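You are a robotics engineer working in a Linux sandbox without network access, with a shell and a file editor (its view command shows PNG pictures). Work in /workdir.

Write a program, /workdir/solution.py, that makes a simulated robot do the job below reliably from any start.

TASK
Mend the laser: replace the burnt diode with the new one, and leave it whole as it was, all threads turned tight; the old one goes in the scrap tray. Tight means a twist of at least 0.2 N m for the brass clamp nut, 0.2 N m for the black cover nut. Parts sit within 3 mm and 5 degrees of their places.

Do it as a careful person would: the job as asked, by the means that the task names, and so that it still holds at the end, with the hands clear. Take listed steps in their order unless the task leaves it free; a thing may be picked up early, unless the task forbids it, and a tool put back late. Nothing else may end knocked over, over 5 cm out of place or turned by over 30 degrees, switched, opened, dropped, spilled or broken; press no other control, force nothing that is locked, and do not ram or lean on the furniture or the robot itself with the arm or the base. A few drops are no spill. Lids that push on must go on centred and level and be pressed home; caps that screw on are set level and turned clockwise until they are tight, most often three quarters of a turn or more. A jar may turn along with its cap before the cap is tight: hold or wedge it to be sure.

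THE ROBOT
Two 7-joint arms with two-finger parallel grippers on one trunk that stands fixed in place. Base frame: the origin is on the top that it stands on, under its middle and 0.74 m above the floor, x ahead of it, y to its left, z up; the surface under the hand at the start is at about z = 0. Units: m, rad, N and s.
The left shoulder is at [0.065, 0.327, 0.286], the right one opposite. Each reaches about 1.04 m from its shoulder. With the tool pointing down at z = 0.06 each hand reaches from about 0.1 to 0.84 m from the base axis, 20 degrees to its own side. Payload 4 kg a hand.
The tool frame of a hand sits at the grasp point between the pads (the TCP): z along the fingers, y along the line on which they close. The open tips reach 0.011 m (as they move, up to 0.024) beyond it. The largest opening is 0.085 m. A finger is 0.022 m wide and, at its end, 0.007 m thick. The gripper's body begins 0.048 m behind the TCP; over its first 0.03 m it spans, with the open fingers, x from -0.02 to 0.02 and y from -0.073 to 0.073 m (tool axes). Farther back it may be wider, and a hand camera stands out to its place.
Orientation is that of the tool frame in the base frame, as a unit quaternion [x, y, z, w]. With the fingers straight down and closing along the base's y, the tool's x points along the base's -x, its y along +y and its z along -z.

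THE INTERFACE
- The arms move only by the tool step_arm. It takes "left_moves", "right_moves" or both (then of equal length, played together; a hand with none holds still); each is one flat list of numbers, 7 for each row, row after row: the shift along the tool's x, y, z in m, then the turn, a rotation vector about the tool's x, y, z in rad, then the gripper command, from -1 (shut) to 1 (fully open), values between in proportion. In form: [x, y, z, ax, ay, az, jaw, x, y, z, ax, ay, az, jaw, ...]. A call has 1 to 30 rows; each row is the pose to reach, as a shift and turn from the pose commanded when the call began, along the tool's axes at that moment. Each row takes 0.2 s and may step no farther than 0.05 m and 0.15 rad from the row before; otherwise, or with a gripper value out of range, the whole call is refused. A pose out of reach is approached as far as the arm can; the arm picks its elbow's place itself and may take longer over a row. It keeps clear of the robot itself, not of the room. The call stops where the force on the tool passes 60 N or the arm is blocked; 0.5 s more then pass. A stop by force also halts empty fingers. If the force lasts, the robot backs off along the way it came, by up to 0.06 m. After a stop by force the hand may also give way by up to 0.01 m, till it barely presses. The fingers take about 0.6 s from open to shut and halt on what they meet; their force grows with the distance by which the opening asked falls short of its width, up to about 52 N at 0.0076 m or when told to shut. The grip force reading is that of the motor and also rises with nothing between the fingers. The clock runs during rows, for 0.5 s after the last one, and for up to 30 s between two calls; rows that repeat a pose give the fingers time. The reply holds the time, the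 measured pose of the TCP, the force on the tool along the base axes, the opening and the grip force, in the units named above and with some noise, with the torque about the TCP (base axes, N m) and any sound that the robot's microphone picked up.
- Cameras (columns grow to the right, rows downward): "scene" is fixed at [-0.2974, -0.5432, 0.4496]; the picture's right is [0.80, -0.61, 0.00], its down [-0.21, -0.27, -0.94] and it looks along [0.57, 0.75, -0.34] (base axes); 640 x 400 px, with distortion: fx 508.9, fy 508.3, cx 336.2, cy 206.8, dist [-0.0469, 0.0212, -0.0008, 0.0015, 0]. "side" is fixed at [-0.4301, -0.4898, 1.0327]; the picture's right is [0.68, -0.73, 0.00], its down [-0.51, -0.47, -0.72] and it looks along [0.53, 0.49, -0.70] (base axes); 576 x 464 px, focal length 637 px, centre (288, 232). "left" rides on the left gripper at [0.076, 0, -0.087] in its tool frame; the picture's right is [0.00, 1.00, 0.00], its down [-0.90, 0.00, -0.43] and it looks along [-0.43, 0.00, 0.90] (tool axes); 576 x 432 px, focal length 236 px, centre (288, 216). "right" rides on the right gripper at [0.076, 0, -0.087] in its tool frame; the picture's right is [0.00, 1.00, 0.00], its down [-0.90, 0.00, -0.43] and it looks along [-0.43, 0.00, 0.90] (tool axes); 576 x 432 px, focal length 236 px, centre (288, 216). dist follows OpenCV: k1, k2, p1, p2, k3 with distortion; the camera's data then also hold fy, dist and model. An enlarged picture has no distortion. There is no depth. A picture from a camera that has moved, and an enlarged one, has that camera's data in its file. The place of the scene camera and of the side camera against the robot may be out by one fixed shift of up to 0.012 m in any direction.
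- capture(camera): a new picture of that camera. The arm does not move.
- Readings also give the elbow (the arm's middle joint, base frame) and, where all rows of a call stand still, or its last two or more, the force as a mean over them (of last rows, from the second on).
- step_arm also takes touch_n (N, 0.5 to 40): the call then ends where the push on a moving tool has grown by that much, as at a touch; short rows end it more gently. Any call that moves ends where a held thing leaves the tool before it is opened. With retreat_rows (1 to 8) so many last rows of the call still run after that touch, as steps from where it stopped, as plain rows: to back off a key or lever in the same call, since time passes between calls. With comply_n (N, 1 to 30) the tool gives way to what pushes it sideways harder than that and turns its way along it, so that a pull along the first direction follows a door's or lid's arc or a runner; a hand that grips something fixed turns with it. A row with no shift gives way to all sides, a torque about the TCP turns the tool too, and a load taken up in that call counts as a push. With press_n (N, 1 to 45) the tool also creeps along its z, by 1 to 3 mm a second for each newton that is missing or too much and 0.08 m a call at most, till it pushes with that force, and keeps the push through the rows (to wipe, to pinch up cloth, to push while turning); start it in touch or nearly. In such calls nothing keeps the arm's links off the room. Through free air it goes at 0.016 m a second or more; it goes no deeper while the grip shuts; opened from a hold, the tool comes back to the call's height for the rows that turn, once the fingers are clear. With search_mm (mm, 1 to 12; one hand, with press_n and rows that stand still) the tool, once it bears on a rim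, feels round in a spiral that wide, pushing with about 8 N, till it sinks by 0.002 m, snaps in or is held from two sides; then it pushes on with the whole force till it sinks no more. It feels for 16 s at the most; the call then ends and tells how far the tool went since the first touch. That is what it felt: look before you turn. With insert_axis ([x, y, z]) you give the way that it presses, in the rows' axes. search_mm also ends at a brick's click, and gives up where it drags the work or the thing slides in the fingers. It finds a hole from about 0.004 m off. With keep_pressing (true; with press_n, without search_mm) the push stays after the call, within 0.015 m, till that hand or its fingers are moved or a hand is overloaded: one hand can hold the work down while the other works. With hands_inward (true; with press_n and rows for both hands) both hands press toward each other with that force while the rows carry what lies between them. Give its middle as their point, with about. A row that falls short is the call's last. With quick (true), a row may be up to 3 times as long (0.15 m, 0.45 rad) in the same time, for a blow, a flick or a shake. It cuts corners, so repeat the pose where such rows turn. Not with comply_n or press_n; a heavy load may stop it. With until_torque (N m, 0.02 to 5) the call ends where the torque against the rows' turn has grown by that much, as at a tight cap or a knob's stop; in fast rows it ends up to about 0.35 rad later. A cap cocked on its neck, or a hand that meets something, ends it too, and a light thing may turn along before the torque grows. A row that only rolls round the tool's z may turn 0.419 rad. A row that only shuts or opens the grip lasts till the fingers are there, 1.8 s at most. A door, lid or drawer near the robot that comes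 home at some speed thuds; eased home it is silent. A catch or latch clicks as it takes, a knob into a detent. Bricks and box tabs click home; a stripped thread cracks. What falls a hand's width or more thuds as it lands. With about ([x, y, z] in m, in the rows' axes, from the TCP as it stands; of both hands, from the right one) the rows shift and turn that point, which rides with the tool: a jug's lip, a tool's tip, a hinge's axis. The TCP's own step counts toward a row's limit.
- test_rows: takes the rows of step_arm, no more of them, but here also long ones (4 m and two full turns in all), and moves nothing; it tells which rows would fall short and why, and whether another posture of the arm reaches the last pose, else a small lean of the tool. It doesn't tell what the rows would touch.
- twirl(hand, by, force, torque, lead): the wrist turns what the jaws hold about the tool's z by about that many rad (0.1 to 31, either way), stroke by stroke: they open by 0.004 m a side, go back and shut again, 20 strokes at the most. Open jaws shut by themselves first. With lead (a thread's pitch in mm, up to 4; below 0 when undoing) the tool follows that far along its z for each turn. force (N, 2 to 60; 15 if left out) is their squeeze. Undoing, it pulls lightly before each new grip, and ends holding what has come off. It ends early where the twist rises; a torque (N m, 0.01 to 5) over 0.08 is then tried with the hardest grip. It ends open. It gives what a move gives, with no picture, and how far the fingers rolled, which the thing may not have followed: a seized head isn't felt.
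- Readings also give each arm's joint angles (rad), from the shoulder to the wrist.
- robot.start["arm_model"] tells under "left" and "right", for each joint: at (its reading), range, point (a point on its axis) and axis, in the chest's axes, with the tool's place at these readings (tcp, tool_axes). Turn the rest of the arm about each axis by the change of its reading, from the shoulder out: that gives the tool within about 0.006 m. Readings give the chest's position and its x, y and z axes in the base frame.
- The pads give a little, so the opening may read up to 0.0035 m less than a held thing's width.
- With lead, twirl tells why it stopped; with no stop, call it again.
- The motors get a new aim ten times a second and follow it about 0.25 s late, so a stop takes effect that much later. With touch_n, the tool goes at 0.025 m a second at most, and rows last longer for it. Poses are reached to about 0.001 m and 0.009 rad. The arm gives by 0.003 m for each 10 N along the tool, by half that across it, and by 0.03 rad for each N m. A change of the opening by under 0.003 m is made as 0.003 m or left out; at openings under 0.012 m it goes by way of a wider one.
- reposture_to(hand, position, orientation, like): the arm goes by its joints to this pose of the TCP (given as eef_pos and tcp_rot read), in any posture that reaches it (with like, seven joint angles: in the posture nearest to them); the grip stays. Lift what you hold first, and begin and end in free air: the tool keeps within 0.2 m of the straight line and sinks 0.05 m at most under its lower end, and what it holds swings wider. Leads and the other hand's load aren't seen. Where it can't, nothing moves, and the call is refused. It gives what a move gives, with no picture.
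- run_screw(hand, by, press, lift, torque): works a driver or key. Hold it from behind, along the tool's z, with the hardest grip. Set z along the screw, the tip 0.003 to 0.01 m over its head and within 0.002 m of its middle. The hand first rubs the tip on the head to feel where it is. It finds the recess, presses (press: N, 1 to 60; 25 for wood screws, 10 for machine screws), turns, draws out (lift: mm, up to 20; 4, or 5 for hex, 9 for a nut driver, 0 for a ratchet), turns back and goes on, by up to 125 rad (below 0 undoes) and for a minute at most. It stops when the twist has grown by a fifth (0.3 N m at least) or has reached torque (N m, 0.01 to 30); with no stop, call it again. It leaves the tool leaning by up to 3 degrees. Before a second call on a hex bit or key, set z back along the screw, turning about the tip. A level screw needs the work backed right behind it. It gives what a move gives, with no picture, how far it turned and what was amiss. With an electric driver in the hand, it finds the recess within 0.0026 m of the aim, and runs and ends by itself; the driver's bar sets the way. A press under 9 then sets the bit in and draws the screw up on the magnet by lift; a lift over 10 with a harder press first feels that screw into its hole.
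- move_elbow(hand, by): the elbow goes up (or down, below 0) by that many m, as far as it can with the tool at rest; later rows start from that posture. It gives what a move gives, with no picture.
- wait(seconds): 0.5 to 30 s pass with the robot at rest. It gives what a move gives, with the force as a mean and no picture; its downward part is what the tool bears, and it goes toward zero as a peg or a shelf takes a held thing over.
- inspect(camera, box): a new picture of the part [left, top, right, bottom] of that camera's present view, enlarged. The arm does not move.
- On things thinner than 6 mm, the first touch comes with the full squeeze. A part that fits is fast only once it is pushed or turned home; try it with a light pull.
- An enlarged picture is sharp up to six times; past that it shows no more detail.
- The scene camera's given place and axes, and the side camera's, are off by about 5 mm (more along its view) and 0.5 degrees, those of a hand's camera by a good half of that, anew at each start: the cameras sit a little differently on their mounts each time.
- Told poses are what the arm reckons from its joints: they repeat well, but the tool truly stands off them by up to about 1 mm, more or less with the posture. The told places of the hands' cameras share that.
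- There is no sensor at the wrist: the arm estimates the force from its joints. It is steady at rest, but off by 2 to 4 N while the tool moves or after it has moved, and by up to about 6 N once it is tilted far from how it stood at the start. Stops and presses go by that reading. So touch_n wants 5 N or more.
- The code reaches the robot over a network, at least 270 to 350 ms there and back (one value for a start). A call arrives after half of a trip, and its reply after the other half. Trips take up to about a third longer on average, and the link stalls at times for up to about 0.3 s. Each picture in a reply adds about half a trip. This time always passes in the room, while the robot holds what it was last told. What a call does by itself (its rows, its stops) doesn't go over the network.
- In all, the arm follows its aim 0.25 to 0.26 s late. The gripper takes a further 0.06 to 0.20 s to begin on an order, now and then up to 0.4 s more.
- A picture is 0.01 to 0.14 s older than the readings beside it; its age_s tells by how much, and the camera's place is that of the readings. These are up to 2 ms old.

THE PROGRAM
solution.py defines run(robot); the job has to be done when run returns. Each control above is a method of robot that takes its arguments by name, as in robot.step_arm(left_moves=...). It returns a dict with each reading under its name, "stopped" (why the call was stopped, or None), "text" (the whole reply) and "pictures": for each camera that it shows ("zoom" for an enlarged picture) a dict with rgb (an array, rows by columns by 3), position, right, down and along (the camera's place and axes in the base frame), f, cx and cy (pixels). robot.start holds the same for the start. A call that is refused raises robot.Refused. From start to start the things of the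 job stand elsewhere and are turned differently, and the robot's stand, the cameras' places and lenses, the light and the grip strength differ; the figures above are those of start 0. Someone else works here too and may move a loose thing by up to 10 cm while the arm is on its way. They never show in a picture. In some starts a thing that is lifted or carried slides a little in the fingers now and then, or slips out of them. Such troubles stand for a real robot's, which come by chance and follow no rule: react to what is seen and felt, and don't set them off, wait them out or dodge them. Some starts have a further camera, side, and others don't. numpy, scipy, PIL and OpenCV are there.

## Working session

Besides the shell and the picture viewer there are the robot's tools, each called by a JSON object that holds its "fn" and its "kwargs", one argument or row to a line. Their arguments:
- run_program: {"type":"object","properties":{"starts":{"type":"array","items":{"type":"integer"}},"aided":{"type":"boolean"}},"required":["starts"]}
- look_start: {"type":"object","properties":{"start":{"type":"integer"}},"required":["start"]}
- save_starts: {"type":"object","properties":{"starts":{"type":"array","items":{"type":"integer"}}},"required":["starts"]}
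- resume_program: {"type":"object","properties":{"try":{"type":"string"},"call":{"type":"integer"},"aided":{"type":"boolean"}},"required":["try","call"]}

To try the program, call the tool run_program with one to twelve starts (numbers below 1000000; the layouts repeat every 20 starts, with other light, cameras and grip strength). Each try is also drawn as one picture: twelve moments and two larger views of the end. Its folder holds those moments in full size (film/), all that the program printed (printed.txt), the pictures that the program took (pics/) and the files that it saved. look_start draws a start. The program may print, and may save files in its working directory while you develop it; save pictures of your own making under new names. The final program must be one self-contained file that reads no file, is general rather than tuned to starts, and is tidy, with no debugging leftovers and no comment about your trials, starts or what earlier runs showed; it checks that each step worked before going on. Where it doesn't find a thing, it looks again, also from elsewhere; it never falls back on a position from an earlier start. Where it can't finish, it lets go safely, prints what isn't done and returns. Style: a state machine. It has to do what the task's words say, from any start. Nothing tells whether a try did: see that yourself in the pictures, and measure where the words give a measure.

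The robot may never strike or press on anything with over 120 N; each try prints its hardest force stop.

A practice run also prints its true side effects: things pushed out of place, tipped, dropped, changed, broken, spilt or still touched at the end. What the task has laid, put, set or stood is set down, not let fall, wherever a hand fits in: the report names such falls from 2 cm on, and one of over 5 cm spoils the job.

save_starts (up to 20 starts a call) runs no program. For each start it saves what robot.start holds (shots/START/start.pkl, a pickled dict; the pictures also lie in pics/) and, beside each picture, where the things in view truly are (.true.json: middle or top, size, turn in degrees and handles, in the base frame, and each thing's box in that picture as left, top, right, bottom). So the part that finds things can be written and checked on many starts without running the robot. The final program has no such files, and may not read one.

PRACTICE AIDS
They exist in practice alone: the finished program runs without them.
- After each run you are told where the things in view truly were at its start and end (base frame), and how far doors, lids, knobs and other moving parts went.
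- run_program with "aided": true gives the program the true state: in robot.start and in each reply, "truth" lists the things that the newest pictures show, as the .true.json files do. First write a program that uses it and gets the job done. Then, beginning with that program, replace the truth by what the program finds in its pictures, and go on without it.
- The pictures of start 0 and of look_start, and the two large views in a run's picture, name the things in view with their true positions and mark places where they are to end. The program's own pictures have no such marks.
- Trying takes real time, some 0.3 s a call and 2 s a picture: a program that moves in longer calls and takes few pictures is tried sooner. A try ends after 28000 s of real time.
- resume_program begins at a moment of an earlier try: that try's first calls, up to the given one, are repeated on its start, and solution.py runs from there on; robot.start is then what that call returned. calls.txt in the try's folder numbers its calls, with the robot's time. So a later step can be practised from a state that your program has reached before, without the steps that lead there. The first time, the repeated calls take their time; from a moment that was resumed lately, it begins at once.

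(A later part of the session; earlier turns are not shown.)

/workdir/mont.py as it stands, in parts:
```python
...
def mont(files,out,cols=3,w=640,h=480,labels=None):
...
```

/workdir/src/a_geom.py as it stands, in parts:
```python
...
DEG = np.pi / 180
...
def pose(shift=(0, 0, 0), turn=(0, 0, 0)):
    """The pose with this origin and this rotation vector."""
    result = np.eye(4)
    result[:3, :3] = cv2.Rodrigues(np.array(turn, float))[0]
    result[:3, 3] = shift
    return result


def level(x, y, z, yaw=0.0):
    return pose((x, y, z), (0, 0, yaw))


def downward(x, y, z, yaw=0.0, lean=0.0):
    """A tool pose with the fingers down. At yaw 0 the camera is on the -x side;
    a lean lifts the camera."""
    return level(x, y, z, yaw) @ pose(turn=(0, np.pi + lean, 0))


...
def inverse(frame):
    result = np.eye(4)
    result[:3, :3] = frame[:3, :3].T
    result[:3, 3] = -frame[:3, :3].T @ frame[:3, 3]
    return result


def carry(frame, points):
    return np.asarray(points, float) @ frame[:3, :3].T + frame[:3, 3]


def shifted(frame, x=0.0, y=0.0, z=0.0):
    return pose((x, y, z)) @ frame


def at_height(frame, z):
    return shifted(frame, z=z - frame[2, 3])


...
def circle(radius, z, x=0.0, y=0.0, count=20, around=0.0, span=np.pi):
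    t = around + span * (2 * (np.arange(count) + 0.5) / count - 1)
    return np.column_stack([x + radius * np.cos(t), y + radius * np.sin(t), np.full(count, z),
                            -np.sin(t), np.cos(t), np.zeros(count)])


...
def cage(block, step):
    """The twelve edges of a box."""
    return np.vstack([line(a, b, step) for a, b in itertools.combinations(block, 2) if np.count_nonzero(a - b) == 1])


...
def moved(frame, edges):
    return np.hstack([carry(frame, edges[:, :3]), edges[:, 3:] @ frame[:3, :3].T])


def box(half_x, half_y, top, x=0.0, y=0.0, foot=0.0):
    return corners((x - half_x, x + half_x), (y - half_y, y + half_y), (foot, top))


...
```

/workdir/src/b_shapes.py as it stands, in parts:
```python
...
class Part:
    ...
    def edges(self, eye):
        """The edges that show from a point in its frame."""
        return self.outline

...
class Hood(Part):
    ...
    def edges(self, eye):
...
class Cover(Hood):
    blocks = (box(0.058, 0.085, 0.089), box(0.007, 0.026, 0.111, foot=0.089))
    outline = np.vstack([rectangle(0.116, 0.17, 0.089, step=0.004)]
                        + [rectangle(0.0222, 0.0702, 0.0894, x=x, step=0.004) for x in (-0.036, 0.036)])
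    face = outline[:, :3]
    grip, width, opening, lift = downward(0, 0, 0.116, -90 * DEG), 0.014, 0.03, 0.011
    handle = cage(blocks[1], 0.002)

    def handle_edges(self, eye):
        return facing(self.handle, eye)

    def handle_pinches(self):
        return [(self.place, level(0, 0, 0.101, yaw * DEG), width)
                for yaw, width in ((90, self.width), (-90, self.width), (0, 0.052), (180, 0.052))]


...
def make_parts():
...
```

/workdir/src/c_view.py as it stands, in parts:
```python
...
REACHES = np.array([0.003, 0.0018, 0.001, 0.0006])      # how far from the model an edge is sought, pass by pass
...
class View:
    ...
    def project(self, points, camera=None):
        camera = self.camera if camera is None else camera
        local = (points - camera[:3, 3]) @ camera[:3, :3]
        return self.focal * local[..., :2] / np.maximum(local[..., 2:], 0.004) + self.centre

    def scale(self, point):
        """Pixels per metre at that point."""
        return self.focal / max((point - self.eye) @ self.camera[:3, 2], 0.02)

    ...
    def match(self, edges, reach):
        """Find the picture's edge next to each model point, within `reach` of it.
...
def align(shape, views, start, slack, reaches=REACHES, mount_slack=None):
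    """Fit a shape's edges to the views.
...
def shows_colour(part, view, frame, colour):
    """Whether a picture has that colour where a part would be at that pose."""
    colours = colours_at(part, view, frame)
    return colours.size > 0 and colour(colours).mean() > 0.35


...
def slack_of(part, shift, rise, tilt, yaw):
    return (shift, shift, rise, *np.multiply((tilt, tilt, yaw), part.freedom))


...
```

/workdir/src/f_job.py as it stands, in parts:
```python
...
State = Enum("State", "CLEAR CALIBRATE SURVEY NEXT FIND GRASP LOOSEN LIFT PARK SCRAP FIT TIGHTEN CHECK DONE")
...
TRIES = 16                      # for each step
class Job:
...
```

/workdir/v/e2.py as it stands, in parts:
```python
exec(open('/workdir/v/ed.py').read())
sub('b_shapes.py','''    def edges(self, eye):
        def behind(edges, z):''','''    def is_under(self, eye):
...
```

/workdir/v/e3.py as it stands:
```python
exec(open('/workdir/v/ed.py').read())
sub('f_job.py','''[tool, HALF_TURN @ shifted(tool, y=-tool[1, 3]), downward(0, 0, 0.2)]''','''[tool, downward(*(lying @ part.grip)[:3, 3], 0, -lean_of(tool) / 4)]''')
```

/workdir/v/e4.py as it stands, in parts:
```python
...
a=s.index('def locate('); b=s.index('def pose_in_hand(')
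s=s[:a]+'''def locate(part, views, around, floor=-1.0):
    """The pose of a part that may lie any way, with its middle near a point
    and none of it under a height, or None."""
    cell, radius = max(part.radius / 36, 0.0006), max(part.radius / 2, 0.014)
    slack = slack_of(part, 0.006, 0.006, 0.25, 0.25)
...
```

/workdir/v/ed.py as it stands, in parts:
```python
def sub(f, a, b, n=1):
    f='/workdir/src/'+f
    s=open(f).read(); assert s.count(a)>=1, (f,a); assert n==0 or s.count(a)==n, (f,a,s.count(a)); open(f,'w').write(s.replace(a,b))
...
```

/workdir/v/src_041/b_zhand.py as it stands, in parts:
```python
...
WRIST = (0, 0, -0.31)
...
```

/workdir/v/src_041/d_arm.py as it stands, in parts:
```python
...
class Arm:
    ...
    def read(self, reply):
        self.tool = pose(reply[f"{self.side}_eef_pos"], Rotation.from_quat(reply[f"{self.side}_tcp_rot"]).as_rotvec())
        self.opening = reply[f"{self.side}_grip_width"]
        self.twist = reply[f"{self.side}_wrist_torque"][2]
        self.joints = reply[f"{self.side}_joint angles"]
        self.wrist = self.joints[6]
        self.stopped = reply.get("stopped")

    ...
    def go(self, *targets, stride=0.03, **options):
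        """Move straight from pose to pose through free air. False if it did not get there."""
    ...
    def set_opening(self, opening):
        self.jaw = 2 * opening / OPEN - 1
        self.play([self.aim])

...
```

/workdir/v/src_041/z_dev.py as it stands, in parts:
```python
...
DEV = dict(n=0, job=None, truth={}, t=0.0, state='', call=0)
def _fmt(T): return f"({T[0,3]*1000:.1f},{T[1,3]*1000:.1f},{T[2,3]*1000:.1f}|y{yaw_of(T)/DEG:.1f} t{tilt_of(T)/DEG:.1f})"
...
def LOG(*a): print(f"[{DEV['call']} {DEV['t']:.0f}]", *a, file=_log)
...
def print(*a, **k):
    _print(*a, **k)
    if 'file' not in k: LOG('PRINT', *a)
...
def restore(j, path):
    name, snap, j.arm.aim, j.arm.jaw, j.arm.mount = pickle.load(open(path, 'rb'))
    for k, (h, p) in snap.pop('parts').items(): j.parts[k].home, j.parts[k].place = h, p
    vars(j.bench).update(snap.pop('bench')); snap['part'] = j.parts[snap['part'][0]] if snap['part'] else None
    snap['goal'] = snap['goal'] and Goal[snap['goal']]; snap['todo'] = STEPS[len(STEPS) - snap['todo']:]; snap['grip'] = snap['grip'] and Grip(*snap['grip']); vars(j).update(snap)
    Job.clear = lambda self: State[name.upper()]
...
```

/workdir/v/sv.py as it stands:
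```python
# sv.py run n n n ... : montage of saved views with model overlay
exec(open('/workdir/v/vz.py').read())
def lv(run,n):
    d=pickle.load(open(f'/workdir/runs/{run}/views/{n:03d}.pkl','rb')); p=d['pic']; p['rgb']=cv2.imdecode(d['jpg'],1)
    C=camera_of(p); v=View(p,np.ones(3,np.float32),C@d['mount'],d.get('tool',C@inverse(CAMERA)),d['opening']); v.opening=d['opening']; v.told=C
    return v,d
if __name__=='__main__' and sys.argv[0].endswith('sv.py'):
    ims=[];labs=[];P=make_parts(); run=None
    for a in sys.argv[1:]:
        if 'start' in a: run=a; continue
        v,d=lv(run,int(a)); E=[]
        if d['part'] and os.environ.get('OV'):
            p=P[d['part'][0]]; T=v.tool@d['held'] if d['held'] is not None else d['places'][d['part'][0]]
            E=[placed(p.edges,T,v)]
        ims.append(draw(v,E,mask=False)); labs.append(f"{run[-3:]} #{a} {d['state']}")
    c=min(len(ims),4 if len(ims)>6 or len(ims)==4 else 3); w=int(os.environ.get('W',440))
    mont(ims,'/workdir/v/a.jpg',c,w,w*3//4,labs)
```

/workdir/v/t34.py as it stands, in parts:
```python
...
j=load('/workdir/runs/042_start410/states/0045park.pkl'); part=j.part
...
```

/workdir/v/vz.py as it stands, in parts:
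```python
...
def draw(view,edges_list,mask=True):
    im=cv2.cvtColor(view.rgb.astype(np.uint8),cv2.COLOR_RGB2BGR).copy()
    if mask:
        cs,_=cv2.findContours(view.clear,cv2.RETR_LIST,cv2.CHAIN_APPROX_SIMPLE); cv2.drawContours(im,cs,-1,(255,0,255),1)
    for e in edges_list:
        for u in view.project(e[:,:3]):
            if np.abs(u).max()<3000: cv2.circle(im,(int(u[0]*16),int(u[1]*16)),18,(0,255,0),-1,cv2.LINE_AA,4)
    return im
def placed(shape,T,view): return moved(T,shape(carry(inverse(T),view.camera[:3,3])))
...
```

{"fn": "resume_program", "kwargs": {
  "try": "041_start439",
  "call": 204,
  "aided": true
}}

```text
start 439: the program ran to its end; ended at 504 s after 75 calls; force stops 0; side effects: none; picture: runs/047_start439/film.png
truly, at the start (base frame, m): diode middle [0.255, -0.06, 0.008], turned 157.0 degrees; red laser cover middle [0.26, 0.17, 0.07], turned -90.0 degrees; black cover nut middle [0.26, 0.238, 0.11], turned -90.0 degrees; black cover nut middle [0.26, 0.102, 0.11], turned -90.0 degrees; scrap tray top [0.092, -0.163, 0.004], turned 128.0 degrees; diode keeper middle [0.35, -0.065, 0.01], turned -90.0 degrees; laser leaflet middle [0.503, 0.238, 0.133], turned -75.0 degrees; scrap tray middle [0.092, -0.163, 0.013], turned -52.0 degrees
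truly, at the end (base frame, m): diode middle [0.255, -0.06, 0.008], turned 157.0 degrees; copper heat shield middle [0.26, 0.17, 0.056], turned -90.0 degrees; red laser cover middle [0.325, -0.359, 0.056], turned 0.0 degrees; black cover nut middle [0.39, -0.2, 0.008], turned -45.0 degrees; black cover nut middle [0.39, -0.145, 0.008], turned -133.0 degrees; scrap tray top [0.092, -0.163, 0.004], turned 128.0 degrees; diode keeper middle [0.35, -0.065, 0.01], turned -90.0 degrees; scrap tray middle [0.092, -0.163, 0.013], turned -52.0 degrees
park: the red cover is not in the fingers
the laser is mended
time 503.4 calls 75 pics 11 cpu 14
```

```bash
cd /workdir; cut -c1-230 runs/047_start439/log.txt | head -50
```

```text
[4 408] tipped (300.6,-349.4,125.9|y-89.6 t125.5) (206.3,-349.5,58.7|y0.2 t54.5)
[7 413] PARK red cover at (300.7,-330.0,300.3|y-90.2 t179.8) w 0.0505
[9 415] PRINT park: the red cover is not in the fingers
[10 416] PARK red cover at (325.1,-329.9,251.0|y-89.8 t179.6) w 0.0505
[14 421]   held#1 red cover None [0.2, 0.21, 0.13, 0.2, 0.21, 0.08, 0.22, 0.21] w 0.0505
[25 435]   sink -7.5 lateral [-0.2 -0.1] [1.5, -0.2, -0.3] 
[27 438]   set_down (325.0,-330.0,0.0|y-90.0 t0.0) True sure False tool (324.5,-329.8,143.2|y-90.0 t179.8) place (325.0,-329.5,-7.3|y0.0 t0.3) q [-0.649, 0.246, -0.749, 2.293, 0.26, 0.681, 1.283]
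[27 438] FIND red cover at (324.5,-329.8,143.2|y-90.0 t179.8) w 0.0577
[34 441]   locate#[3] red cover (193.9,-349.9,0.5|y0.2 t0.5) up [ 0.01 -0.01  1.  ] mid [ 193.7 -349.5   56. ] max 0.98 1.9s truth [0.194, -0.348, 0.056] -90.0 0
[38 450]     test row 8 (row 8: the arm would meet the robot's body; short by 0.0 m and 0.436 rad; no clear posture reaches the last pose from here; it does wi
[41 455]   locate#[7, 8] red cover (194.0,-349.1,0.4|y0.1 t0.3) up [ 0. -0.  1.] mid [ 193.8 -348.9   55.9] max 1.0 4.7s truth [0.194, -0.348, 0.056] -90.0 0
[41 455] GRASP red cover at (193.8,-349.6,186.1|y169.8 t179.8) w 0.0577
[41 455]   standing (193.5,-349.2,0.0|y0.2 t0.0) moved [-0.4885 -0.123  -0.3525] [0.84]
[42 455]     test row 3, 4 (row 3: joint 4 at its end (1 is at the shoulder); short by 0.009 m and 0.419 rad; no clear posture reaches the last pose from here;
[43 455]     test row 3, 4 (row 3: joint 4 at its end (1 is at the shoulder); short by 0.009 m and 0.401 rad; no clear posture reaches the last pose from here;
[44 455]     test row 3, 4 (row 3: joint 4 at its end (1 is at the shoulder); short by 0.009 m and 0.419 rad; no clear posture reaches the last pose from here;
[45 455]     test row 3, 4 (row 3: joint 4 at its end (1 is at the shoulder); short by 0.009 m and 0.401 rad; no clear posture reaches the last pose from here;
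[46 455]     test row 1, 2, 3, 4, 5, 6 (row 1: joint 4 at its end (1 is at the shoulder); short by 0.004 m and 0.209 rad; another posture of the arm reaches th
[47 455]     test row 1, 2, 3, 4, 5, 6 (row 1: joint 4 at its end (1 is at the shoulder); short by 0.005 m and 0.157 rad; another posture of the arm reaches th
[48 455]   grip (199.3,-349.2,114.0|y-179.8 t156.0) lean -24 w 0.052 o 0.0610 mountable False put 0.12 0.7s
[52 468]   see#9 red cover (193.8,-348.8,0.3|y0.2 t0.2)  [0.98] truth [0.194, -0.348, 0.056] -90.0 0
[52 468]   standing (193.9,-349.0,0.0|y0.2 t0.0) moved [ 0.0981 -0.162  -0.3193] [0.82]
[59 478] LIFT red cover at (199.7,-348.5,114.0|y-179.8 t156.3) w 0.0499
[60 481] PARK red cover at (199.3,-349.1,153.7|y-179.9 t156.3) w 0.0499
[64 488]   held#10 red cover change(0.1,0.1,0.6|y-0.1 t0.0) vs nominal(-0.1,40.6,10.2|y89.9 t23.7) [0.79] w 0.0499
[71 498]   sink 0.3 lateral [-0.5  0.9] [-2.3, 1.2, 1.1] 
[73 501]   set_down (325.0,-360.0,0.0|y-90.0 t0.0) True sure True tool (325.6,-340.4,145.5|y-90.1 t156.4) place (324.8,-358.9,0.7|y89.9 t0.0) q [-2.037, -0.424, -2.138, 2.258, 0.082, 0.703, 1.372]
[73 501] CHECK red cover at (325.6,-340.4,145.5|y-90.1 t156.4) w 0.0617
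[74 501]   see#11 red cover (325.0,-359.6,0.2|y89.8 t0.0)  [0.84] truth [0.325, -0.359, 0.056] 0.0 0
[74 501] NEXT red cover at (325.6,-340.4,145.5|y-90.1 t156.4) w 0.0617
[75 503] PRINT the laser is mended
[75 503] PRINT time 503.4 calls 75 pics 11 cpu 14
```

```bash
cd /workdir; cat > devcfg.py <<'E'
restore(j, '/workdir/runs/041_start439/states/0204park.pkl')
DEV['stop_at']='next'; TRIES=8
_a=j.arm
_a.go(at_height(_a.aim,0.27)); _a.go(downward(0.34,-0.2,0.27,-90*DEG)); _a.go(downward(0.30,-0.22,0.27,-15*DEG))
_t=max((downward(0.30,-0.22,0.16,-15*DEG)@pose(turn=(s*1.3,0,0)) for s in (1,-1)),key=lambda t:carry(t,WRIST)[1])
_t=shifted(_t,z=0.012-carry(_t@j.held,j.part.hull)[:,2].min())
_a.go(at_height(_t,0.22)); _a.go(_t,stride=0.01,touch_n=10); LOG('tipped',_fmt(_a.tool),_fmt(_a.tool@j.held))
j.part.place=level(*carry(_a.tool@j.held,j.part.middle)[:2],0,0); j.held=None; j.sure=False; Job.clear=lambda self: State.FIND
_a.set_opening(0.05); _a.go(_a.aim@pose((0,0,-0.05))); _a.go(at_height(_a.aim,0.25)); _a.go(downward(0.3,-0.2,0.3,-90*DEG))
E
```

```text
(no output)
```

{"fn": "resume_program", "kwargs": {
  "try": "041_start439",
  "call": 204,
  "aided": true
}}

```text
start 439: the program ran to its end; ended at 1502 s after 463 calls; force stops 0; side effects: none; picture: runs/048_start439/film.png
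truly, at the start (base frame, m): diode middle [0.255, -0.06, 0.008], turned 157.0 degrees; red laser cover middle [0.26, 0.17, 0.07], turned -90.0 degrees; black cover nut middle [0.26, 0.238, 0.11], turned -90.0 degrees; black cover nut middle [0.26, 0.102, 0.11], turned -90.0 degrees; scrap tray top [0.092, -0.163, 0.004], turned 128.0 degrees; diode keeper middle [0.35, -0.065, 0.01], turned -90.0 degrees; laser leaflet middle [0.503, 0.238, 0.133], turned -75.0 degrees; scrap tray middle [0.092, -0.163, 0.013], turned -52.0 degrees
truly, at the end (base frame, m): diode middle [0.255, -0.06, 0.008], turned 157.0 degrees; copper heat shield middle [0.26, 0.17, 0.056], turned -90.0 degrees; red laser cover middle [0.301, -0.197, 0.066], turned -22.0 degrees; black cover nut middle [0.393, -0.197, 0.008], turned -48.0 degrees; black cover nut middle [0.39, -0.145, 0.008], turned -133.0 degrees; scrap tray top [0.092, -0.163, 0.004], turned 128.0 degrees; laser leaflet middle [0.503, 0.238, 0.133], turned -75.0 degrees; diode keeper middle [0.35, -0.065, 0.01], turned -90.0 degrees
find: the red cover is nowhere to be seen
find: the red cover is nowhere to be seen
find: the red cover is nowhere to be seen
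not done: take off the red cover
not done: take off the heat shield
not done: take off the brass clamp nut
not done: take off the clamp bar
not done: scrap the burnt diode
not done: put on the new diode
not done: put on the clamp bar
not done: put on the brass clamp nut
not done: put on the heat shield
not done: put on the red cover
not done: put on the black cover nut
not done: put on the black cover nut
time 1501.4 calls 463 pics 273 cpu 556
```

```bash
cd /workdir; cut -c1-230 runs/048_start439/log.txt | grep -v "test row" | head -60
```

```text
[5 412] tipped (300.4,-220.5,99.0|y-15.0 t105.4) (271.7,-328.4,68.2|y75.1 t74.6)
[9 422] FIND red cover at (300.1,-200.3,300.0|y-89.7 t179.8) w 0.0505
[16 424]   locate#[2] red cover (280.3,-246.6,53.8|y67.6 t85.3) up [-1.   -0.05  0.08] mid [ 301.2 -195.4   58.4] max 0.89 1.8s truth [0.301, -0.197, 0.066] -22.0 90
[22 437]   locate#[6, 7] red cover None [ 301.1687 -195.351    58.385 ] max 0.69 3.9s truth [0.301, -0.197, 0.066] -22.0 90
[22 437]   locate#[3] red cover (280.8,-246.8,52.8|y-112.2 t85.2) up [0.99 0.07 0.08] mid [ 301.4 -195.5   57.5] max 0.86 1.8s truth [0.301, -0.197, 0.066] -22.0 90
[29 455]   locate#[8, 9] red cover None [ 301.3898 -195.5229   57.4528] max 0.71 4.0s truth [0.301, -0.197, 0.066] -22.0 90
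[29 455]   locate#[4] red cover (280.6,-246.8,52.3|y67.8 t85.1) up [-0.99 -0.08  0.09] mid [ 301.2 -195.4   57. ] max 0.75 1.8s truth [0.301, -0.197, 0.066] -22.0 90
[29 455]   locate#[5] red cover (280.5,-246.8,52.8|y67.8 t85.2) up [-0.99 -0.07  0.08] mid [ 301.1 -195.4   57.4] max 0.9 1.8s truth [0.301, -0.197, 0.066] -22.0 90
[37 474]   locate#[11] red cover None [ 315.4303 -204.6685   55.5   ] max 0.63 1.8s truth [0.301, -0.197, 0.066] -22.0 90
[37 474]   locate#[12] red cover None [ 285.4303 -198.6685   55.5   ] max 0.64 1.8s truth [0.301, -0.197, 0.066] -22.0 90
[37 474]   locate#[13] red cover None [ 264.4303 -204.6685   55.5   ] max 0.66 1.8s truth [0.301, -0.197, 0.066] -22.0 90
[37 474]   locate#[14] red cover None [ 300.4303 -180.6685   55.5   ] max 0.63 1.8s truth [0.301, -0.197, 0.066] -22.0 90
[45 492]   locate#[16] red cover (312.3,-163.7,63.0|y-111.7 t91.6) up [-1.    0.08 -0.03] mid [ 291.9 -215.3   61.5] max 0.7 1.8s truth [0.301, -0.197, 0.066] -22.0 90
[51 506]   locate#[20, 21] red cover None [ 291.896  -215.297    61.5006] max 0.69 4.4s truth [0.301, -0.197, 0.066] -22.0 90
[51 506]   locate#[17] red cover (303.0,-159.9,58.4|y68.4 t91.5) up [ 1.    0.03 -0.03] mid [ 282.5 -211.5   56.9] max 0.7 1.9s truth [0.301, -0.197, 0.066] -22.0 90
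[57 518]   locate#[22, 23] red cover None [ 282.484  -211.4559   56.8705] max 0.68 4.2s truth [0.301, -0.197, 0.066] -22.0 90
[57 518]   locate#[18] red cover None [ 303.4303 -207.6685   55.5   ] max 0.66 1.8s truth [0.301, -0.197, 0.066] -22.0 90
[57 518]   locate#[19] red cover None [ 321.4303 -192.6685   55.5   ] max 0.62 1.9s truth [0.301, -0.197, 0.066] -22.0 90
[65 537]   locate#[25] red cover (280.9,-248.0,64.7|y-111.9 t89.9) up [1.   0.09 0.  ] mid [ 301.6 -196.5   64.8] max 0.72 1.9s truth [0.301, -0.197, 0.066] -22.0 90
[65 537]   locate#[26] red cover (281.0,-248.0,64.4|y-111.9 t89.9) up [1.   0.09 0.  ] mid [ 301.7 -196.5   64.5] max 0.72 1.8s truth [0.301, -0.197, 0.066] -22.0 90
[65 537]   locate#[27] red cover None [ 345.4303 -222.6685   55.5   ] max 0.49 1.8s truth [0.301, -0.197, 0.066] -22.0 90
[65 537]   locate#[28] red cover None [ 330.4303 -192.6685   55.5   ] max 0.68 1.9s truth [0.301, -0.197, 0.066] -22.0 90
[70 553]   locate#[30] red cover None [286.5805 106.3681  69.5   ] max 0.52 1.9s truth [0.301, -0.197, 0.066] -22.0 90
[70 553]   locate#[31] red cover None [283.5805 142.3681  69.5   ] max 0.49 1.8s truth [0.301, -0.197, 0.066] -22.0 90
[78 570]   locate#[33] red cover None [243.5805 103.4301  69.5   ] max 0.46 1.9s truth [0.301, -0.197, 0.066] -22.0 90
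[78 570]   locate#[34] red cover None [243.5805 133.4301  69.5   ] max 0.48 1.9s truth [0.301, -0.197, 0.066] -22.0 90
[78 570]   locate#[35] red cover None [243.5805 169.4301  69.5   ] max 0.41 1.9s truth [0.301, -0.197, 0.066] -22.0 90
[78 570]   locate#[36] red cover None [219.5805 133.4301  69.5   ] max 0.48 1.8s truth [0.301, -0.197, 0.066] -22.0 90
[85 587]   locate#[38] red cover (273.5,-243.0,51.3|y-111.8 t84.5) up [1.  0.  0.1] mid [ 294.  -191.7   56.6] max 0.76 1.9s truth [0.301, -0.197, 0.066] -22.0 90
[85 587]   locate#[39] red cover (277.1,-244.3,50.1|y-111.9 t84.5) up [1.   0.01 0.1 ] mid [ 297.6 -193.    55.4] max 0.8 1.8s truth [0.301, -0.197, 0.066] -22.0 90
[85 587]   locate#[40] red cover None [ 345.8628 -233.9572   55.5   ] max 0.62 1.7s truth [0.301, -0.197, 0.066] -22.0 90
[85 587]   locate#[41] red cover (305.4,-174.6,50.4|y67.8 t80.9) up [ 0.99 -0.01  0.16] mid [ 284.6 -225.2   59.2] max 0.76 1.8s truth [0.301, -0.197, 0.066] -22.0 90
[93 605]   locate#[43] red cover None [ 265.6601 -205.6112   55.5   ] max 0.67 1.9s truth [0.301, -0.197, 0.066] -22.0 90
[93 605]   locate#[44] red cover None [ 310.6601 -223.6112   55.5   ] max 0.57 1.8s truth [0.301, -0.197, 0.066] -22.0 90
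[93 605]   locate#[45] red cover (280.1,-249.3,64.9|y-111.8 t89.5) up [1.   0.1  0.01] mid [ 300.7 -197.7   65.4] max 0.69 1.8s truth [0.301, -0.197, 0.066] -22.0 90
[93 605]   locate#[46] red cover None [283.6601 136.3888  69.5   ] max 0.41 1.9s truth [0.301, -0.197, 0.066] -22.0 90
[93 605]   locate#[47] red cover None [307.6601 112.3888  69.5   ] max 0.38 1.8s truth [0.301, -0.197, 0.066] -22.0 90
[101 624]   locate#[49] red cover None [278.9647 122.9868  69.5   ] max 0.49 1.9s truth [0.301, -0.197, 0.066] -22.0 90
[101 624]   locate#[50] red cover None [ 278.9647 -234.0132   55.5   ] max 0.64 1.8s truth [0.301, -0.197, 0.066] -22.0 90
[101 624]   locate#[51] red cover None [ 296.9647 -219.0132   55.5   ] max 0.63 1.8s truth [0.301, -0.197, 0.066] -22.0 90
[101 624]   locate#[52] red cover None [ 275.9647 -213.0132   55.5   ] max 0.66 1.8s truth [0.301, -0.197, 0.066] -22.0 90
[101 624]   locate#[53] red cover None [278.9647 161.9868  69.5   ] max 0.54 1.8s truth [0.301, -0.197, 0.066] -22.0 90
[108 644]   locate#[55] red cover None [283.692  199.3681  69.5   ] max 0.44 1.9s truth [0.301, -0.197, 0.066] -22.0 90
[108 644]   locate#[56] red cover None [280.692  232.3681  69.5   ] max 0.45 1.8s truth [0.301, -0.197, 0.066] -22.0 90
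[108 644]   locate#[57] red cover None [277.692  169.3681  69.5   ] max 0.55 1.8s truth [0.301, -0.197, 0.066] -22.0 90
[108 644]   locate#[58] red cover None [310.692  229.3681  69.5   ] max 0.48 1.8s truth [0.301, -0.197, 0.066] -22.0 90
[115 660]   locate#[60] red cover None [246.692 238.43   69.5  ] max 0.43 1.9s truth [0.301, -0.197, 0.066] -22.0 90
[115 660]   locate#[61] red cover None [249.692 208.43   69.5  ] max 0.39 1.9s truth [0.301, -0.197, 0.066] -22.0 90
[115 660]   locate#[62] red cover None [222.692 232.43   69.5  ] max 0.6 1.8s truth [0.301, -0.197, 0.066] -22.0 90
[115 660]   locate#[63] red cover None [222.692 205.43   69.5  ] max 0.6 1.8s truth [0.301, -0.197, 0.066] -22.0 90
[123 680]   locate#[65] red cover (280.1,-248.8,62.7|y68.3 t90.2) up [-1.  -0.1 -0. ] mid [ 300.7 -197.2   62.5] max 0.79 1.9s truth [0.301, -0.197, 0.066] -22.0 90
[123 680]   locate#[66] red cover (279.3,-248.7,63.6|y68.1 t90.2) up [-0.99 -0.12 -0.  ] mid [ 300.  -197.2   63.3] max 0.95 1.8s truth [0.301, -0.197, 0.066] -22.0 90
[123 680]   locate#[67] red cover (381.2,-201.5,58.1|y158.8 t92.2) up [-1.   -0.08 -0.04] mid [ 329.5 -181.2   55.9] max 0.78 1.8s truth [0.301, -0.197, 0.066] -22.0 90
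[129 700]   locate#[69, 70] red cover None [ 329.5287 -181.2335   55.9365] max 0.76 3.8s truth [0.301, -0.197, 0.066] -22.0 90
[129 700]   locate#[68] red cover (280.2,-248.9,63.5|y-111.8 t90.2) up [ 1.   0.1 -0. ] mid [ 300.8 -197.4   63.3] max 0.8 1.8s truth [0.301, -0.197, 0.066] -22.0 90
[137 709]   locate#[72] red cover None [247.8136 153.6991  69.5   ] max 0.44 2.0s truth [0.301, -0.197, 0.066] -22.0 90
[137 709]   locate#[73] red cover None [247.8136 180.6991  69.5   ] max 0.45 1.9s truth [0.301, -0.197, 0.066] -22.0 90
[137 709]   locate#[74] red cover None [244.8136 132.6991  69.5   ] max 0.43 1.8s truth [0.301, -0.197, 0.066] -22.0 90
[137 709]   locate#[75] red cover None [244.8136 201.6991  69.5   ] max 0.42 1.8s truth [0.301, -0.197, 0.066] -22.0 90
[137 709]   locate#[76] red cover (281.4,-250.2,66.3|y68.2 t90.0) up [-1.  -0.1 -0. ] mid [ 302.  -198.7   66.3] max 0.89 1.8s truth [0.301, -0.197, 0.066] -22.0 90
```

```bash
cd /workdir; cat > v/t35.py <<'E'
import sys; args=sys.argv[1:]; sys.argv=['x']
exec(open('/workdir/v/sv.py').read())
P=make_parts(); p=P['cover']; run='048_start439'
T=pose((0.2814,-0.2502,0.0663))@level(0,0,0,68.2*DEG)@pose(turn=(0,90*DEG,0))@level(0,0,0,-0.1)
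print(T[2].round(2), carry(T,p.middle))
ims=[];labs=[]
for ns in ([2],[76],[6,7],[8,9],[20,21]):
    vs=[lv(run,n)[0] for n in ns]
    sl=slack_of(p,.006,.006,.25,.25)
    f,s,_=align(p.edges,vs,T,sl,1.6*REACHES)
    print(ns,'true',round(s,2),carry(f,p.middle).round(4),f[2].round(2),carry(f,p.hull)[:,2].min(),[shows_colour(p,v,f,p.colour) for v in vs])
    for v,k in zip(vs,ns): ims.append(draw(v,[placed(p.edges,f,v)],mask=False)); labs.append(str(k))
mont(ims,'/workdir/v/a.jpg',4,440,330,labs)
E
python3 v/t35.py
```

```text
[-1.   -0.1   0.    0.07] [ 0.302  -0.1987  0.0663]
[2] true 0.9 [ 0.3017 -0.196   0.0659] [-0.99 -0.1   0.04  0.06] -0.002158163289073811 [np.True_]
[76] true 0.89 [ 0.3018 -0.1983  0.0669] [-1.   -0.1  -0.    0.07] 0.0007417289315365255 [np.True_]
[6, 7] true 0.57 [ 0.3013 -0.1981  0.0657] [-1.   -0.1  -0.    0.07] -0.0003952253102414427 [np.True_, np.True_]
[8, 9] true 0.56 [ 0.3014 -0.1974  0.0658] [-1.   -0.09  0.01  0.07] -0.0005454883876679362 [np.True_, np.True_]
[20, 21] true 0.65 [ 0.3014 -0.1978  0.0656] [-1.   -0.09  0.    0.07] 6.215118761868088e-05 [np.True_, np.True_]
```

View /workdir/v/a.jpg

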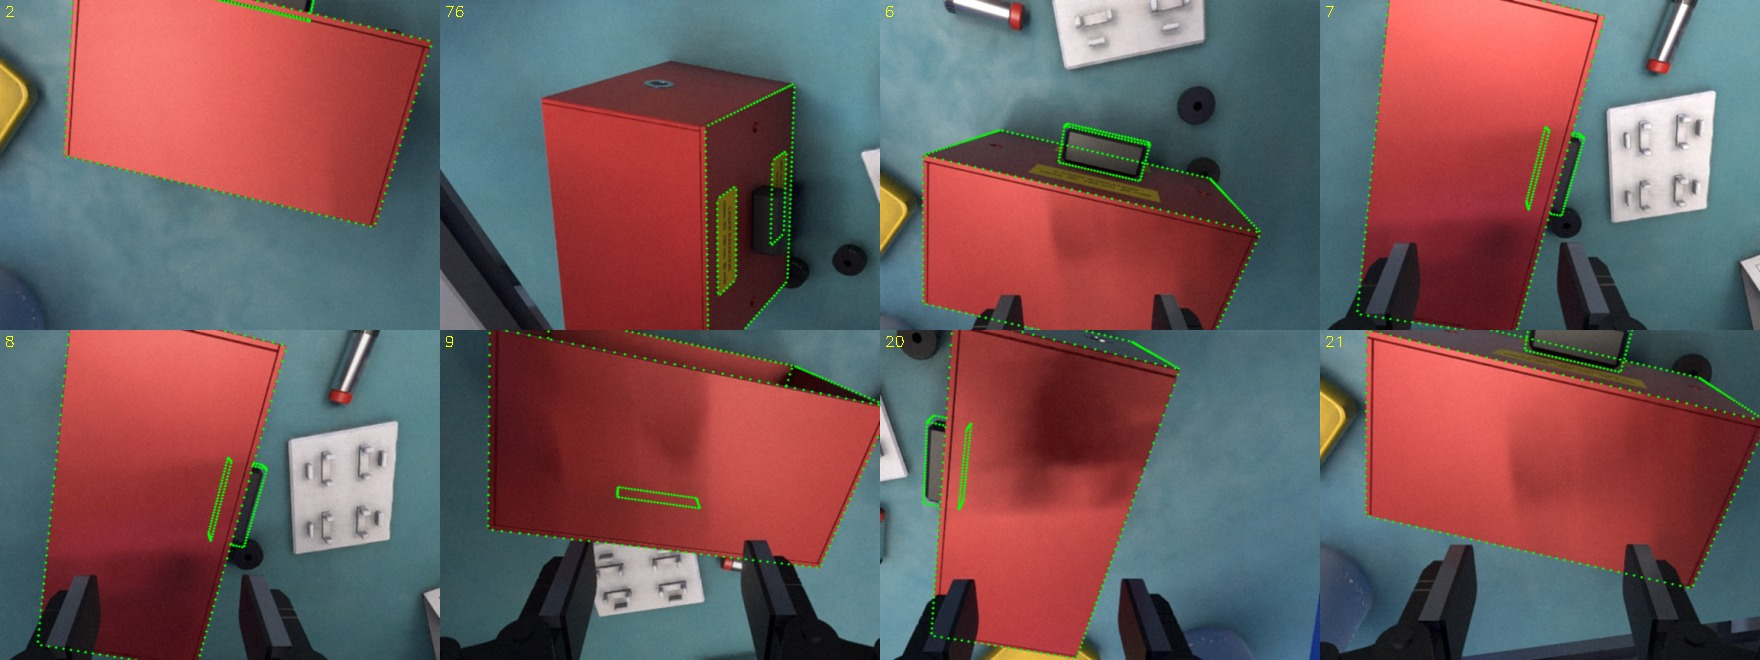

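```bash
cd /workdir; cat > v/e4.py <<'E'
exec(open('/workdir/v/ed.py').read())
sub('b_shapes.py','box(0.007, 0.026, 0.111, foot=0.089)','box(0.007, 0.026, 0.111, foot=0.0895)')
E
python3 v/e4.py; ./build.sh dev; python3 v/t35.py; time OMP_NUM_THREADS=1 python3 v/t32.py 2 '048*'
```

```text
2027 solution.py
[-1.   -0.1   0.    0.07] [ 0.302  -0.1987  0.0663]
[2] true 0.94 [ 0.3008 -0.1977  0.0651] [-1.   -0.09  0.    0.06] -0.00025231034447646683 [np.True_]
[76] true 0.89 [ 0.3018 -0.1983  0.0669] [-1.   -0.1  -0.    0.07] 0.0007417289315365255 [np.True_]
[6, 7] true 0.71 [ 0.3014 -0.1981  0.0657] [-1.   -0.1   0.    0.07] -0.0003766923935588917 [np.True_, np.True_]
[8, 9] true 0.81 [ 0.3014 -0.1974  0.0659] [-1.   -0.1   0.01  0.07] -0.0005345982176034325 [np.True_, np.True_]
[20, 21] true 0.78 [ 0.3014 -0.1978  0.0656] [-1.   -0.09  0.    0.07] 5.310941365620214e-05 [np.True_, np.True_]
Counter({'good': 10, 'FALSE': 3, 'none': 1})
FALSE 048_start439 [6, 7] old False d0 0.008 d 0.0229 tilt 90 low -0.000 share 0.76
good 048_start439 [8, 9] old False d0 0.009 d 0.0005 tilt 89 low -0.001 share 0.81
good 048_start439 [20, 21] old False d0 0.021 d 0.0009 tilt 90 low 0.000 share 0.78
good 048_start439 [22, 23] old False d0 0.025 d 0.0012 tilt 90 low -0.000 share 0.76
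FALSE 048_start439 [69, 70] old False d0 0.034 d 0.0231 tilt 90 low -0.000 share 0.77
good 048_start439 [98, 99] old False d0 0.008 d 0.0011 tilt 90 low -0.000 share 0.76
good 048_start439 [100, 101] old False d0 0.008 d 0.0009 tilt 90 low -0.000 share 0.81
good 048_start439 [112, 113] old False d0 0.025 d 0.0011 tilt 90 low -0.001 share 0.83
good 048_start439 [132, 133] old False d0 0.034 d 0.0005 tilt 90 low 0.001 share 0.79
FALSE 048_start439 [190, 191] old False d0 0.009 d 0.0228 tilt 90 low -0.000 share 0.75
good 048_start439 [192, 193] old False d0 0.007 d 0.0010 tilt 89 low -0.001 share 0.81
good 048_start439 [204, 205] old False d0 0.021 d 0.0011 tilt 90 low -0.000 share 0.81
good 048_start439 [224, 225] old False d0 0.034 d 0.0004 tilt 90 low 0.000 share 0.76
real	0m32.680s
user	0m56.518s
sys	0m0.524s
```

```bash
cd /workdir; cat > v/t36.py <<'E'
import sys; args=sys.argv[1:]; sys.argv=['x']
exec(open('/workdir/v/sv.py').read())
P=make_parts(); p=P['cover']; run='048_start439'
T=pose((0.2814,-0.2502,0.0663))@level(0,0,0,68.2*DEG)@pose(turn=(0,90*DEG,0))@level(0,0,0,-0.1)
ims=[];labs=[]
for ns in ([6,7],[69,70],[20,21],[112,113]):
    vs=[lv(run,n)[0] for n in ns]
    sl=slack_of(p,.006,.006,.25,.25)
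    f,s,_=align(p.edges,vs,T,sl,1.6*REACHES)
    for v,k in zip(vs,ns):
        c=v.project(carry(f,(0,0,0.1))[None])[0]; sc=v.scale(carry(f,(0,0,0.1)))
        im=np.clip((v.rgb/255)**0.6*255,0,255).astype(np.uint8).copy(); Z=4
        M=np.array([[Z,0,300-Z*c[0]],[0,Z,225-Z*c[1]]]); im=cv2.warpAffine(im,M,(600,450))
        E=moved(f,p.edges(carry(inverse(f),v.eye))); pts,nrm,found,w,span=v.match(E,0.001)
        for q,g,ww in zip(v.project(pts),found,w):
            a=tuple(int(x) for x in M@[*q,1]); ok=ww>0.5 and np.linalg.norm(q-g)<0.6*span
            cv2.circle(im,a,2,(0,255,0) if ok else (255,0,255),-1)
        ims.append(im[...,::-1].copy() if False else im); labs.append(str(k))
mont(ims,'/workdir/v/a.jpg',4,440,330,labs)
E
python3 v/t36.py
```

```text
(no output)
```

View /workdir/v/a.jpg

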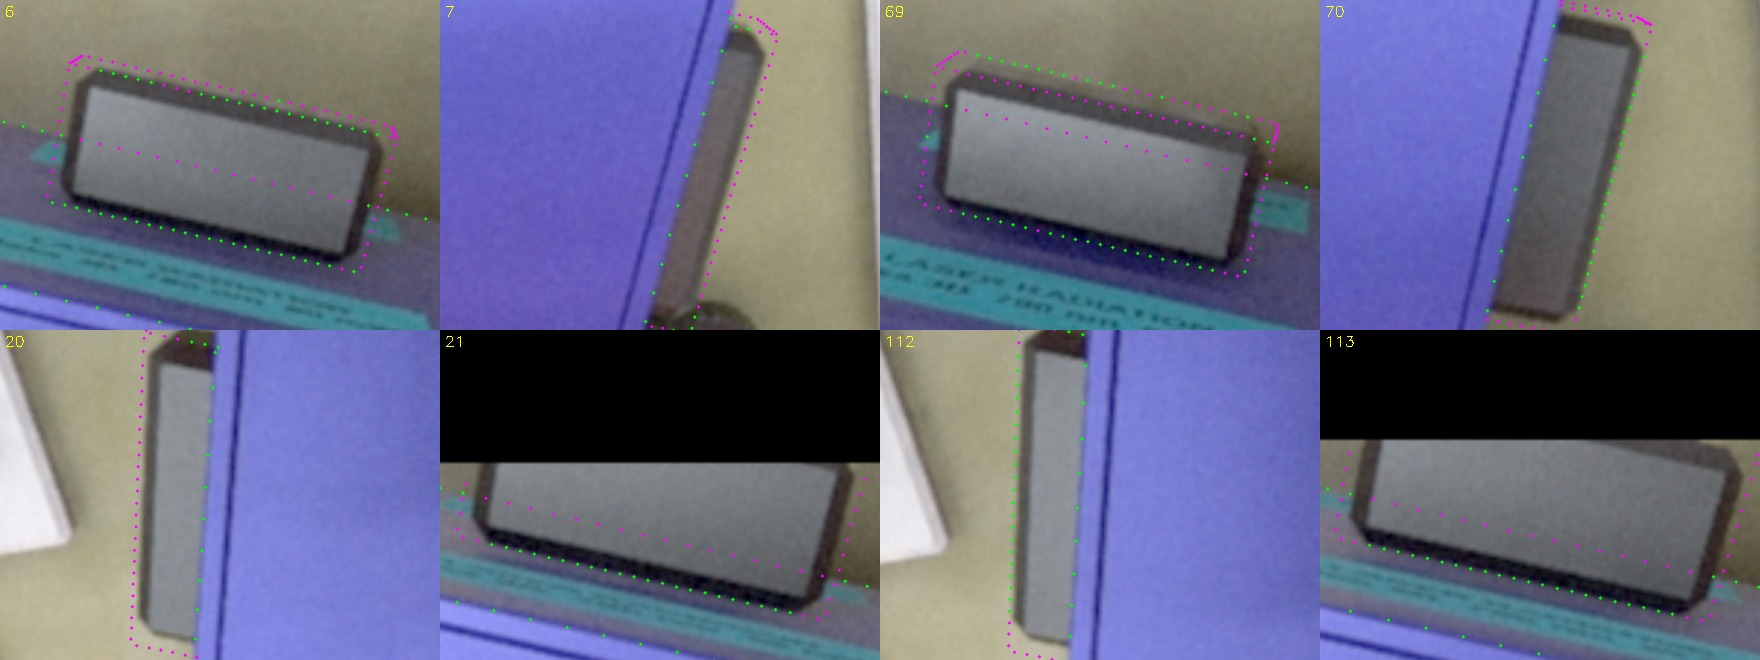

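```bash
cd /workdir; cat > v/e5.py <<'E'
exec(open('/workdir/v/ed.py').read())
sub('b_shapes.py','box(0.007, 0.026, 0.111, foot=0.0895)','box(0.007, 0.025, 0.111, foot=0.089)')
sub('b_shapes.py','handle = cage(blocks[1], 0.002)','handle = cage(box(0.0062, 0.0243, 0.1102, foot=0.0898), 0.002)')
sub('b_shapes.py','(0, 0.052), (180, 0.052)','(0, 0.05), (180, 0.05)')
E
python3 v/e5.py; ./build.sh dev; python3 v/t35.py; time OMP_NUM_THREADS=1 python3 v/t32.py 2 '048*'
```

```text
2027 solution.py
[-1.   -0.1   0.    0.07] [ 0.302  -0.1987  0.0663]
[2] true 0.98 [ 0.3009 -0.1979  0.0651] [-1.   -0.09  0.    0.07] -0.00029179268826154403 [np.True_]
[76] true 0.89 [ 0.3018 -0.1983  0.0669] [-1.   -0.1  -0.    0.07] 0.0007417289315365255 [np.True_]
[6, 7] true 0.83 [ 0.3014 -0.1981  0.0658] [-1.   -0.1  -0.    0.07] -0.000277003578754792 [np.True_, np.True_]
[8, 9] true 0.89 [ 0.3014 -0.1975  0.0659] [-1.   -0.1   0.01  0.07] -0.0005794980545840434 [np.True_, np.True_]
[20, 21] true 0.89 [ 0.3014 -0.1977  0.0656] [-1.   -0.09  0.    0.07] 6.53782226859162e-05 [np.True_, np.True_]
Counter({'good': 13, 'none': 1})
good 048_start439 [6, 7] old False d0 0.008 d 0.0012 tilt 90 low -0.000 share 0.84
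good 048_start439 [8, 9] old False d0 0.009 d 0.0006 tilt 89 low -0.001 share 0.89
good 048_start439 [20, 21] old False d0 0.021 d 0.0009 tilt 90 low 0.000 share 0.90
good 048_start439 [22, 23] old False d0 0.025 d 0.0011 tilt 90 low -0.000 share 0.82
good 048_start439 [69, 70] old False d0 0.034 d 0.0012 tilt 90 low -0.000 share 0.80
good 048_start439 [98, 99] old False d0 0.008 d 0.0010 tilt 90 low -0.000 share 0.83
good 048_start439 [100, 101] old False d0 0.008 d 0.0009 tilt 90 low -0.001 share 0.89
good 048_start439 [112, 113] old False d0 0.025 d 0.0010 tilt 90 low -0.000 share 0.90
good 048_start439 [132, 133] old False d0 0.034 d 0.0005 tilt 90 low 0.001 share 0.87
good 048_start439 [190, 191] old False d0 0.009 d 0.0011 tilt 90 low -0.000 share 0.82
good 048_start439 [192, 193] old False d0 0.007 d 0.0010 tilt 90 low -0.001 share 0.90
good 048_start439 [204, 205] old False d0 0.021 d 0.0010 tilt 90 low 0.000 share 0.89
good 048_start439 [224, 225] old False d0 0.034 d 0.0004 tilt 90 low 0.000 share 0.83
real	0m32.867s
user	0m57.151s
sys	0m0.514s
```

```bash
cd /workdir; ls runs/048_start439/states | head -3; sed -n 208,215p runs/048_start439/calls.txt; cat > devcfg.py <<'E'
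restore(j, '/workdir/runs/048_start439/states/0009find.pkl')
DEV['stop_at']='next'; TRIES=6
E
```

```text
0009find.pkl
0161find.pkl
0313find.pkl
208 406.5 s step_arm
209 412.1 s step_arm
210 413.8 s step_arm
211 415.0 s step_arm
212 416.9 s step_arm
213 422.2 s step_arm
214 422.5 s test_rows
215 424.0 s step_arm
```

{"fn": "resume_program", "kwargs": {
  "try": "048_start439",
  "call": 213,
  "aided": true
}}

```text
start 439: the program ran to its end; ended at 585 s after 100 calls; force stops 0; side effects: none; picture: runs/049_start439/film.png
truly, at the start (base frame, m): diode middle [0.255, -0.06, 0.008], turned 157.0 degrees; red laser cover middle [0.26, 0.17, 0.07], turned -90.0 degrees; black cover nut middle [0.26, 0.238, 0.11], turned -90.0 degrees; black cover nut middle [0.26, 0.102, 0.11], turned -90.0 degrees; scrap tray top [0.092, -0.163, 0.004], turned 128.0 degrees; diode keeper middle [0.35, -0.065, 0.01], turned -90.0 degrees; laser leaflet middle [0.503, 0.238, 0.133], turned -75.0 degrees; scrap tray middle [0.092, -0.163, 0.013], turned -52.0 degrees
truly, at the end (base frame, m): diode middle [0.255, -0.06, 0.008], turned 157.0 degrees; copper heat shield middle [0.26, 0.17, 0.056], turned -90.0 degrees; red laser cover middle [0.325, -0.33, 0.056], turned -90.0 degrees; black cover nut middle [0.399, -0.182, 0.008], turned -11.0 degrees; black cover nut middle [0.39, -0.145, 0.008], turned -133.0 degrees; scrap tray top [0.092, -0.163, 0.004], turned 128.0 degrees; diode keeper middle [0.35, -0.065, 0.01], turned -90.0 degrees; scrap tray middle [0.092, -0.163, 0.013], turned -52.0 degrees
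lift: the red cover is not in the fingers
the laser is mended
time 584.7 calls 100 pics 27 cpu 28
```

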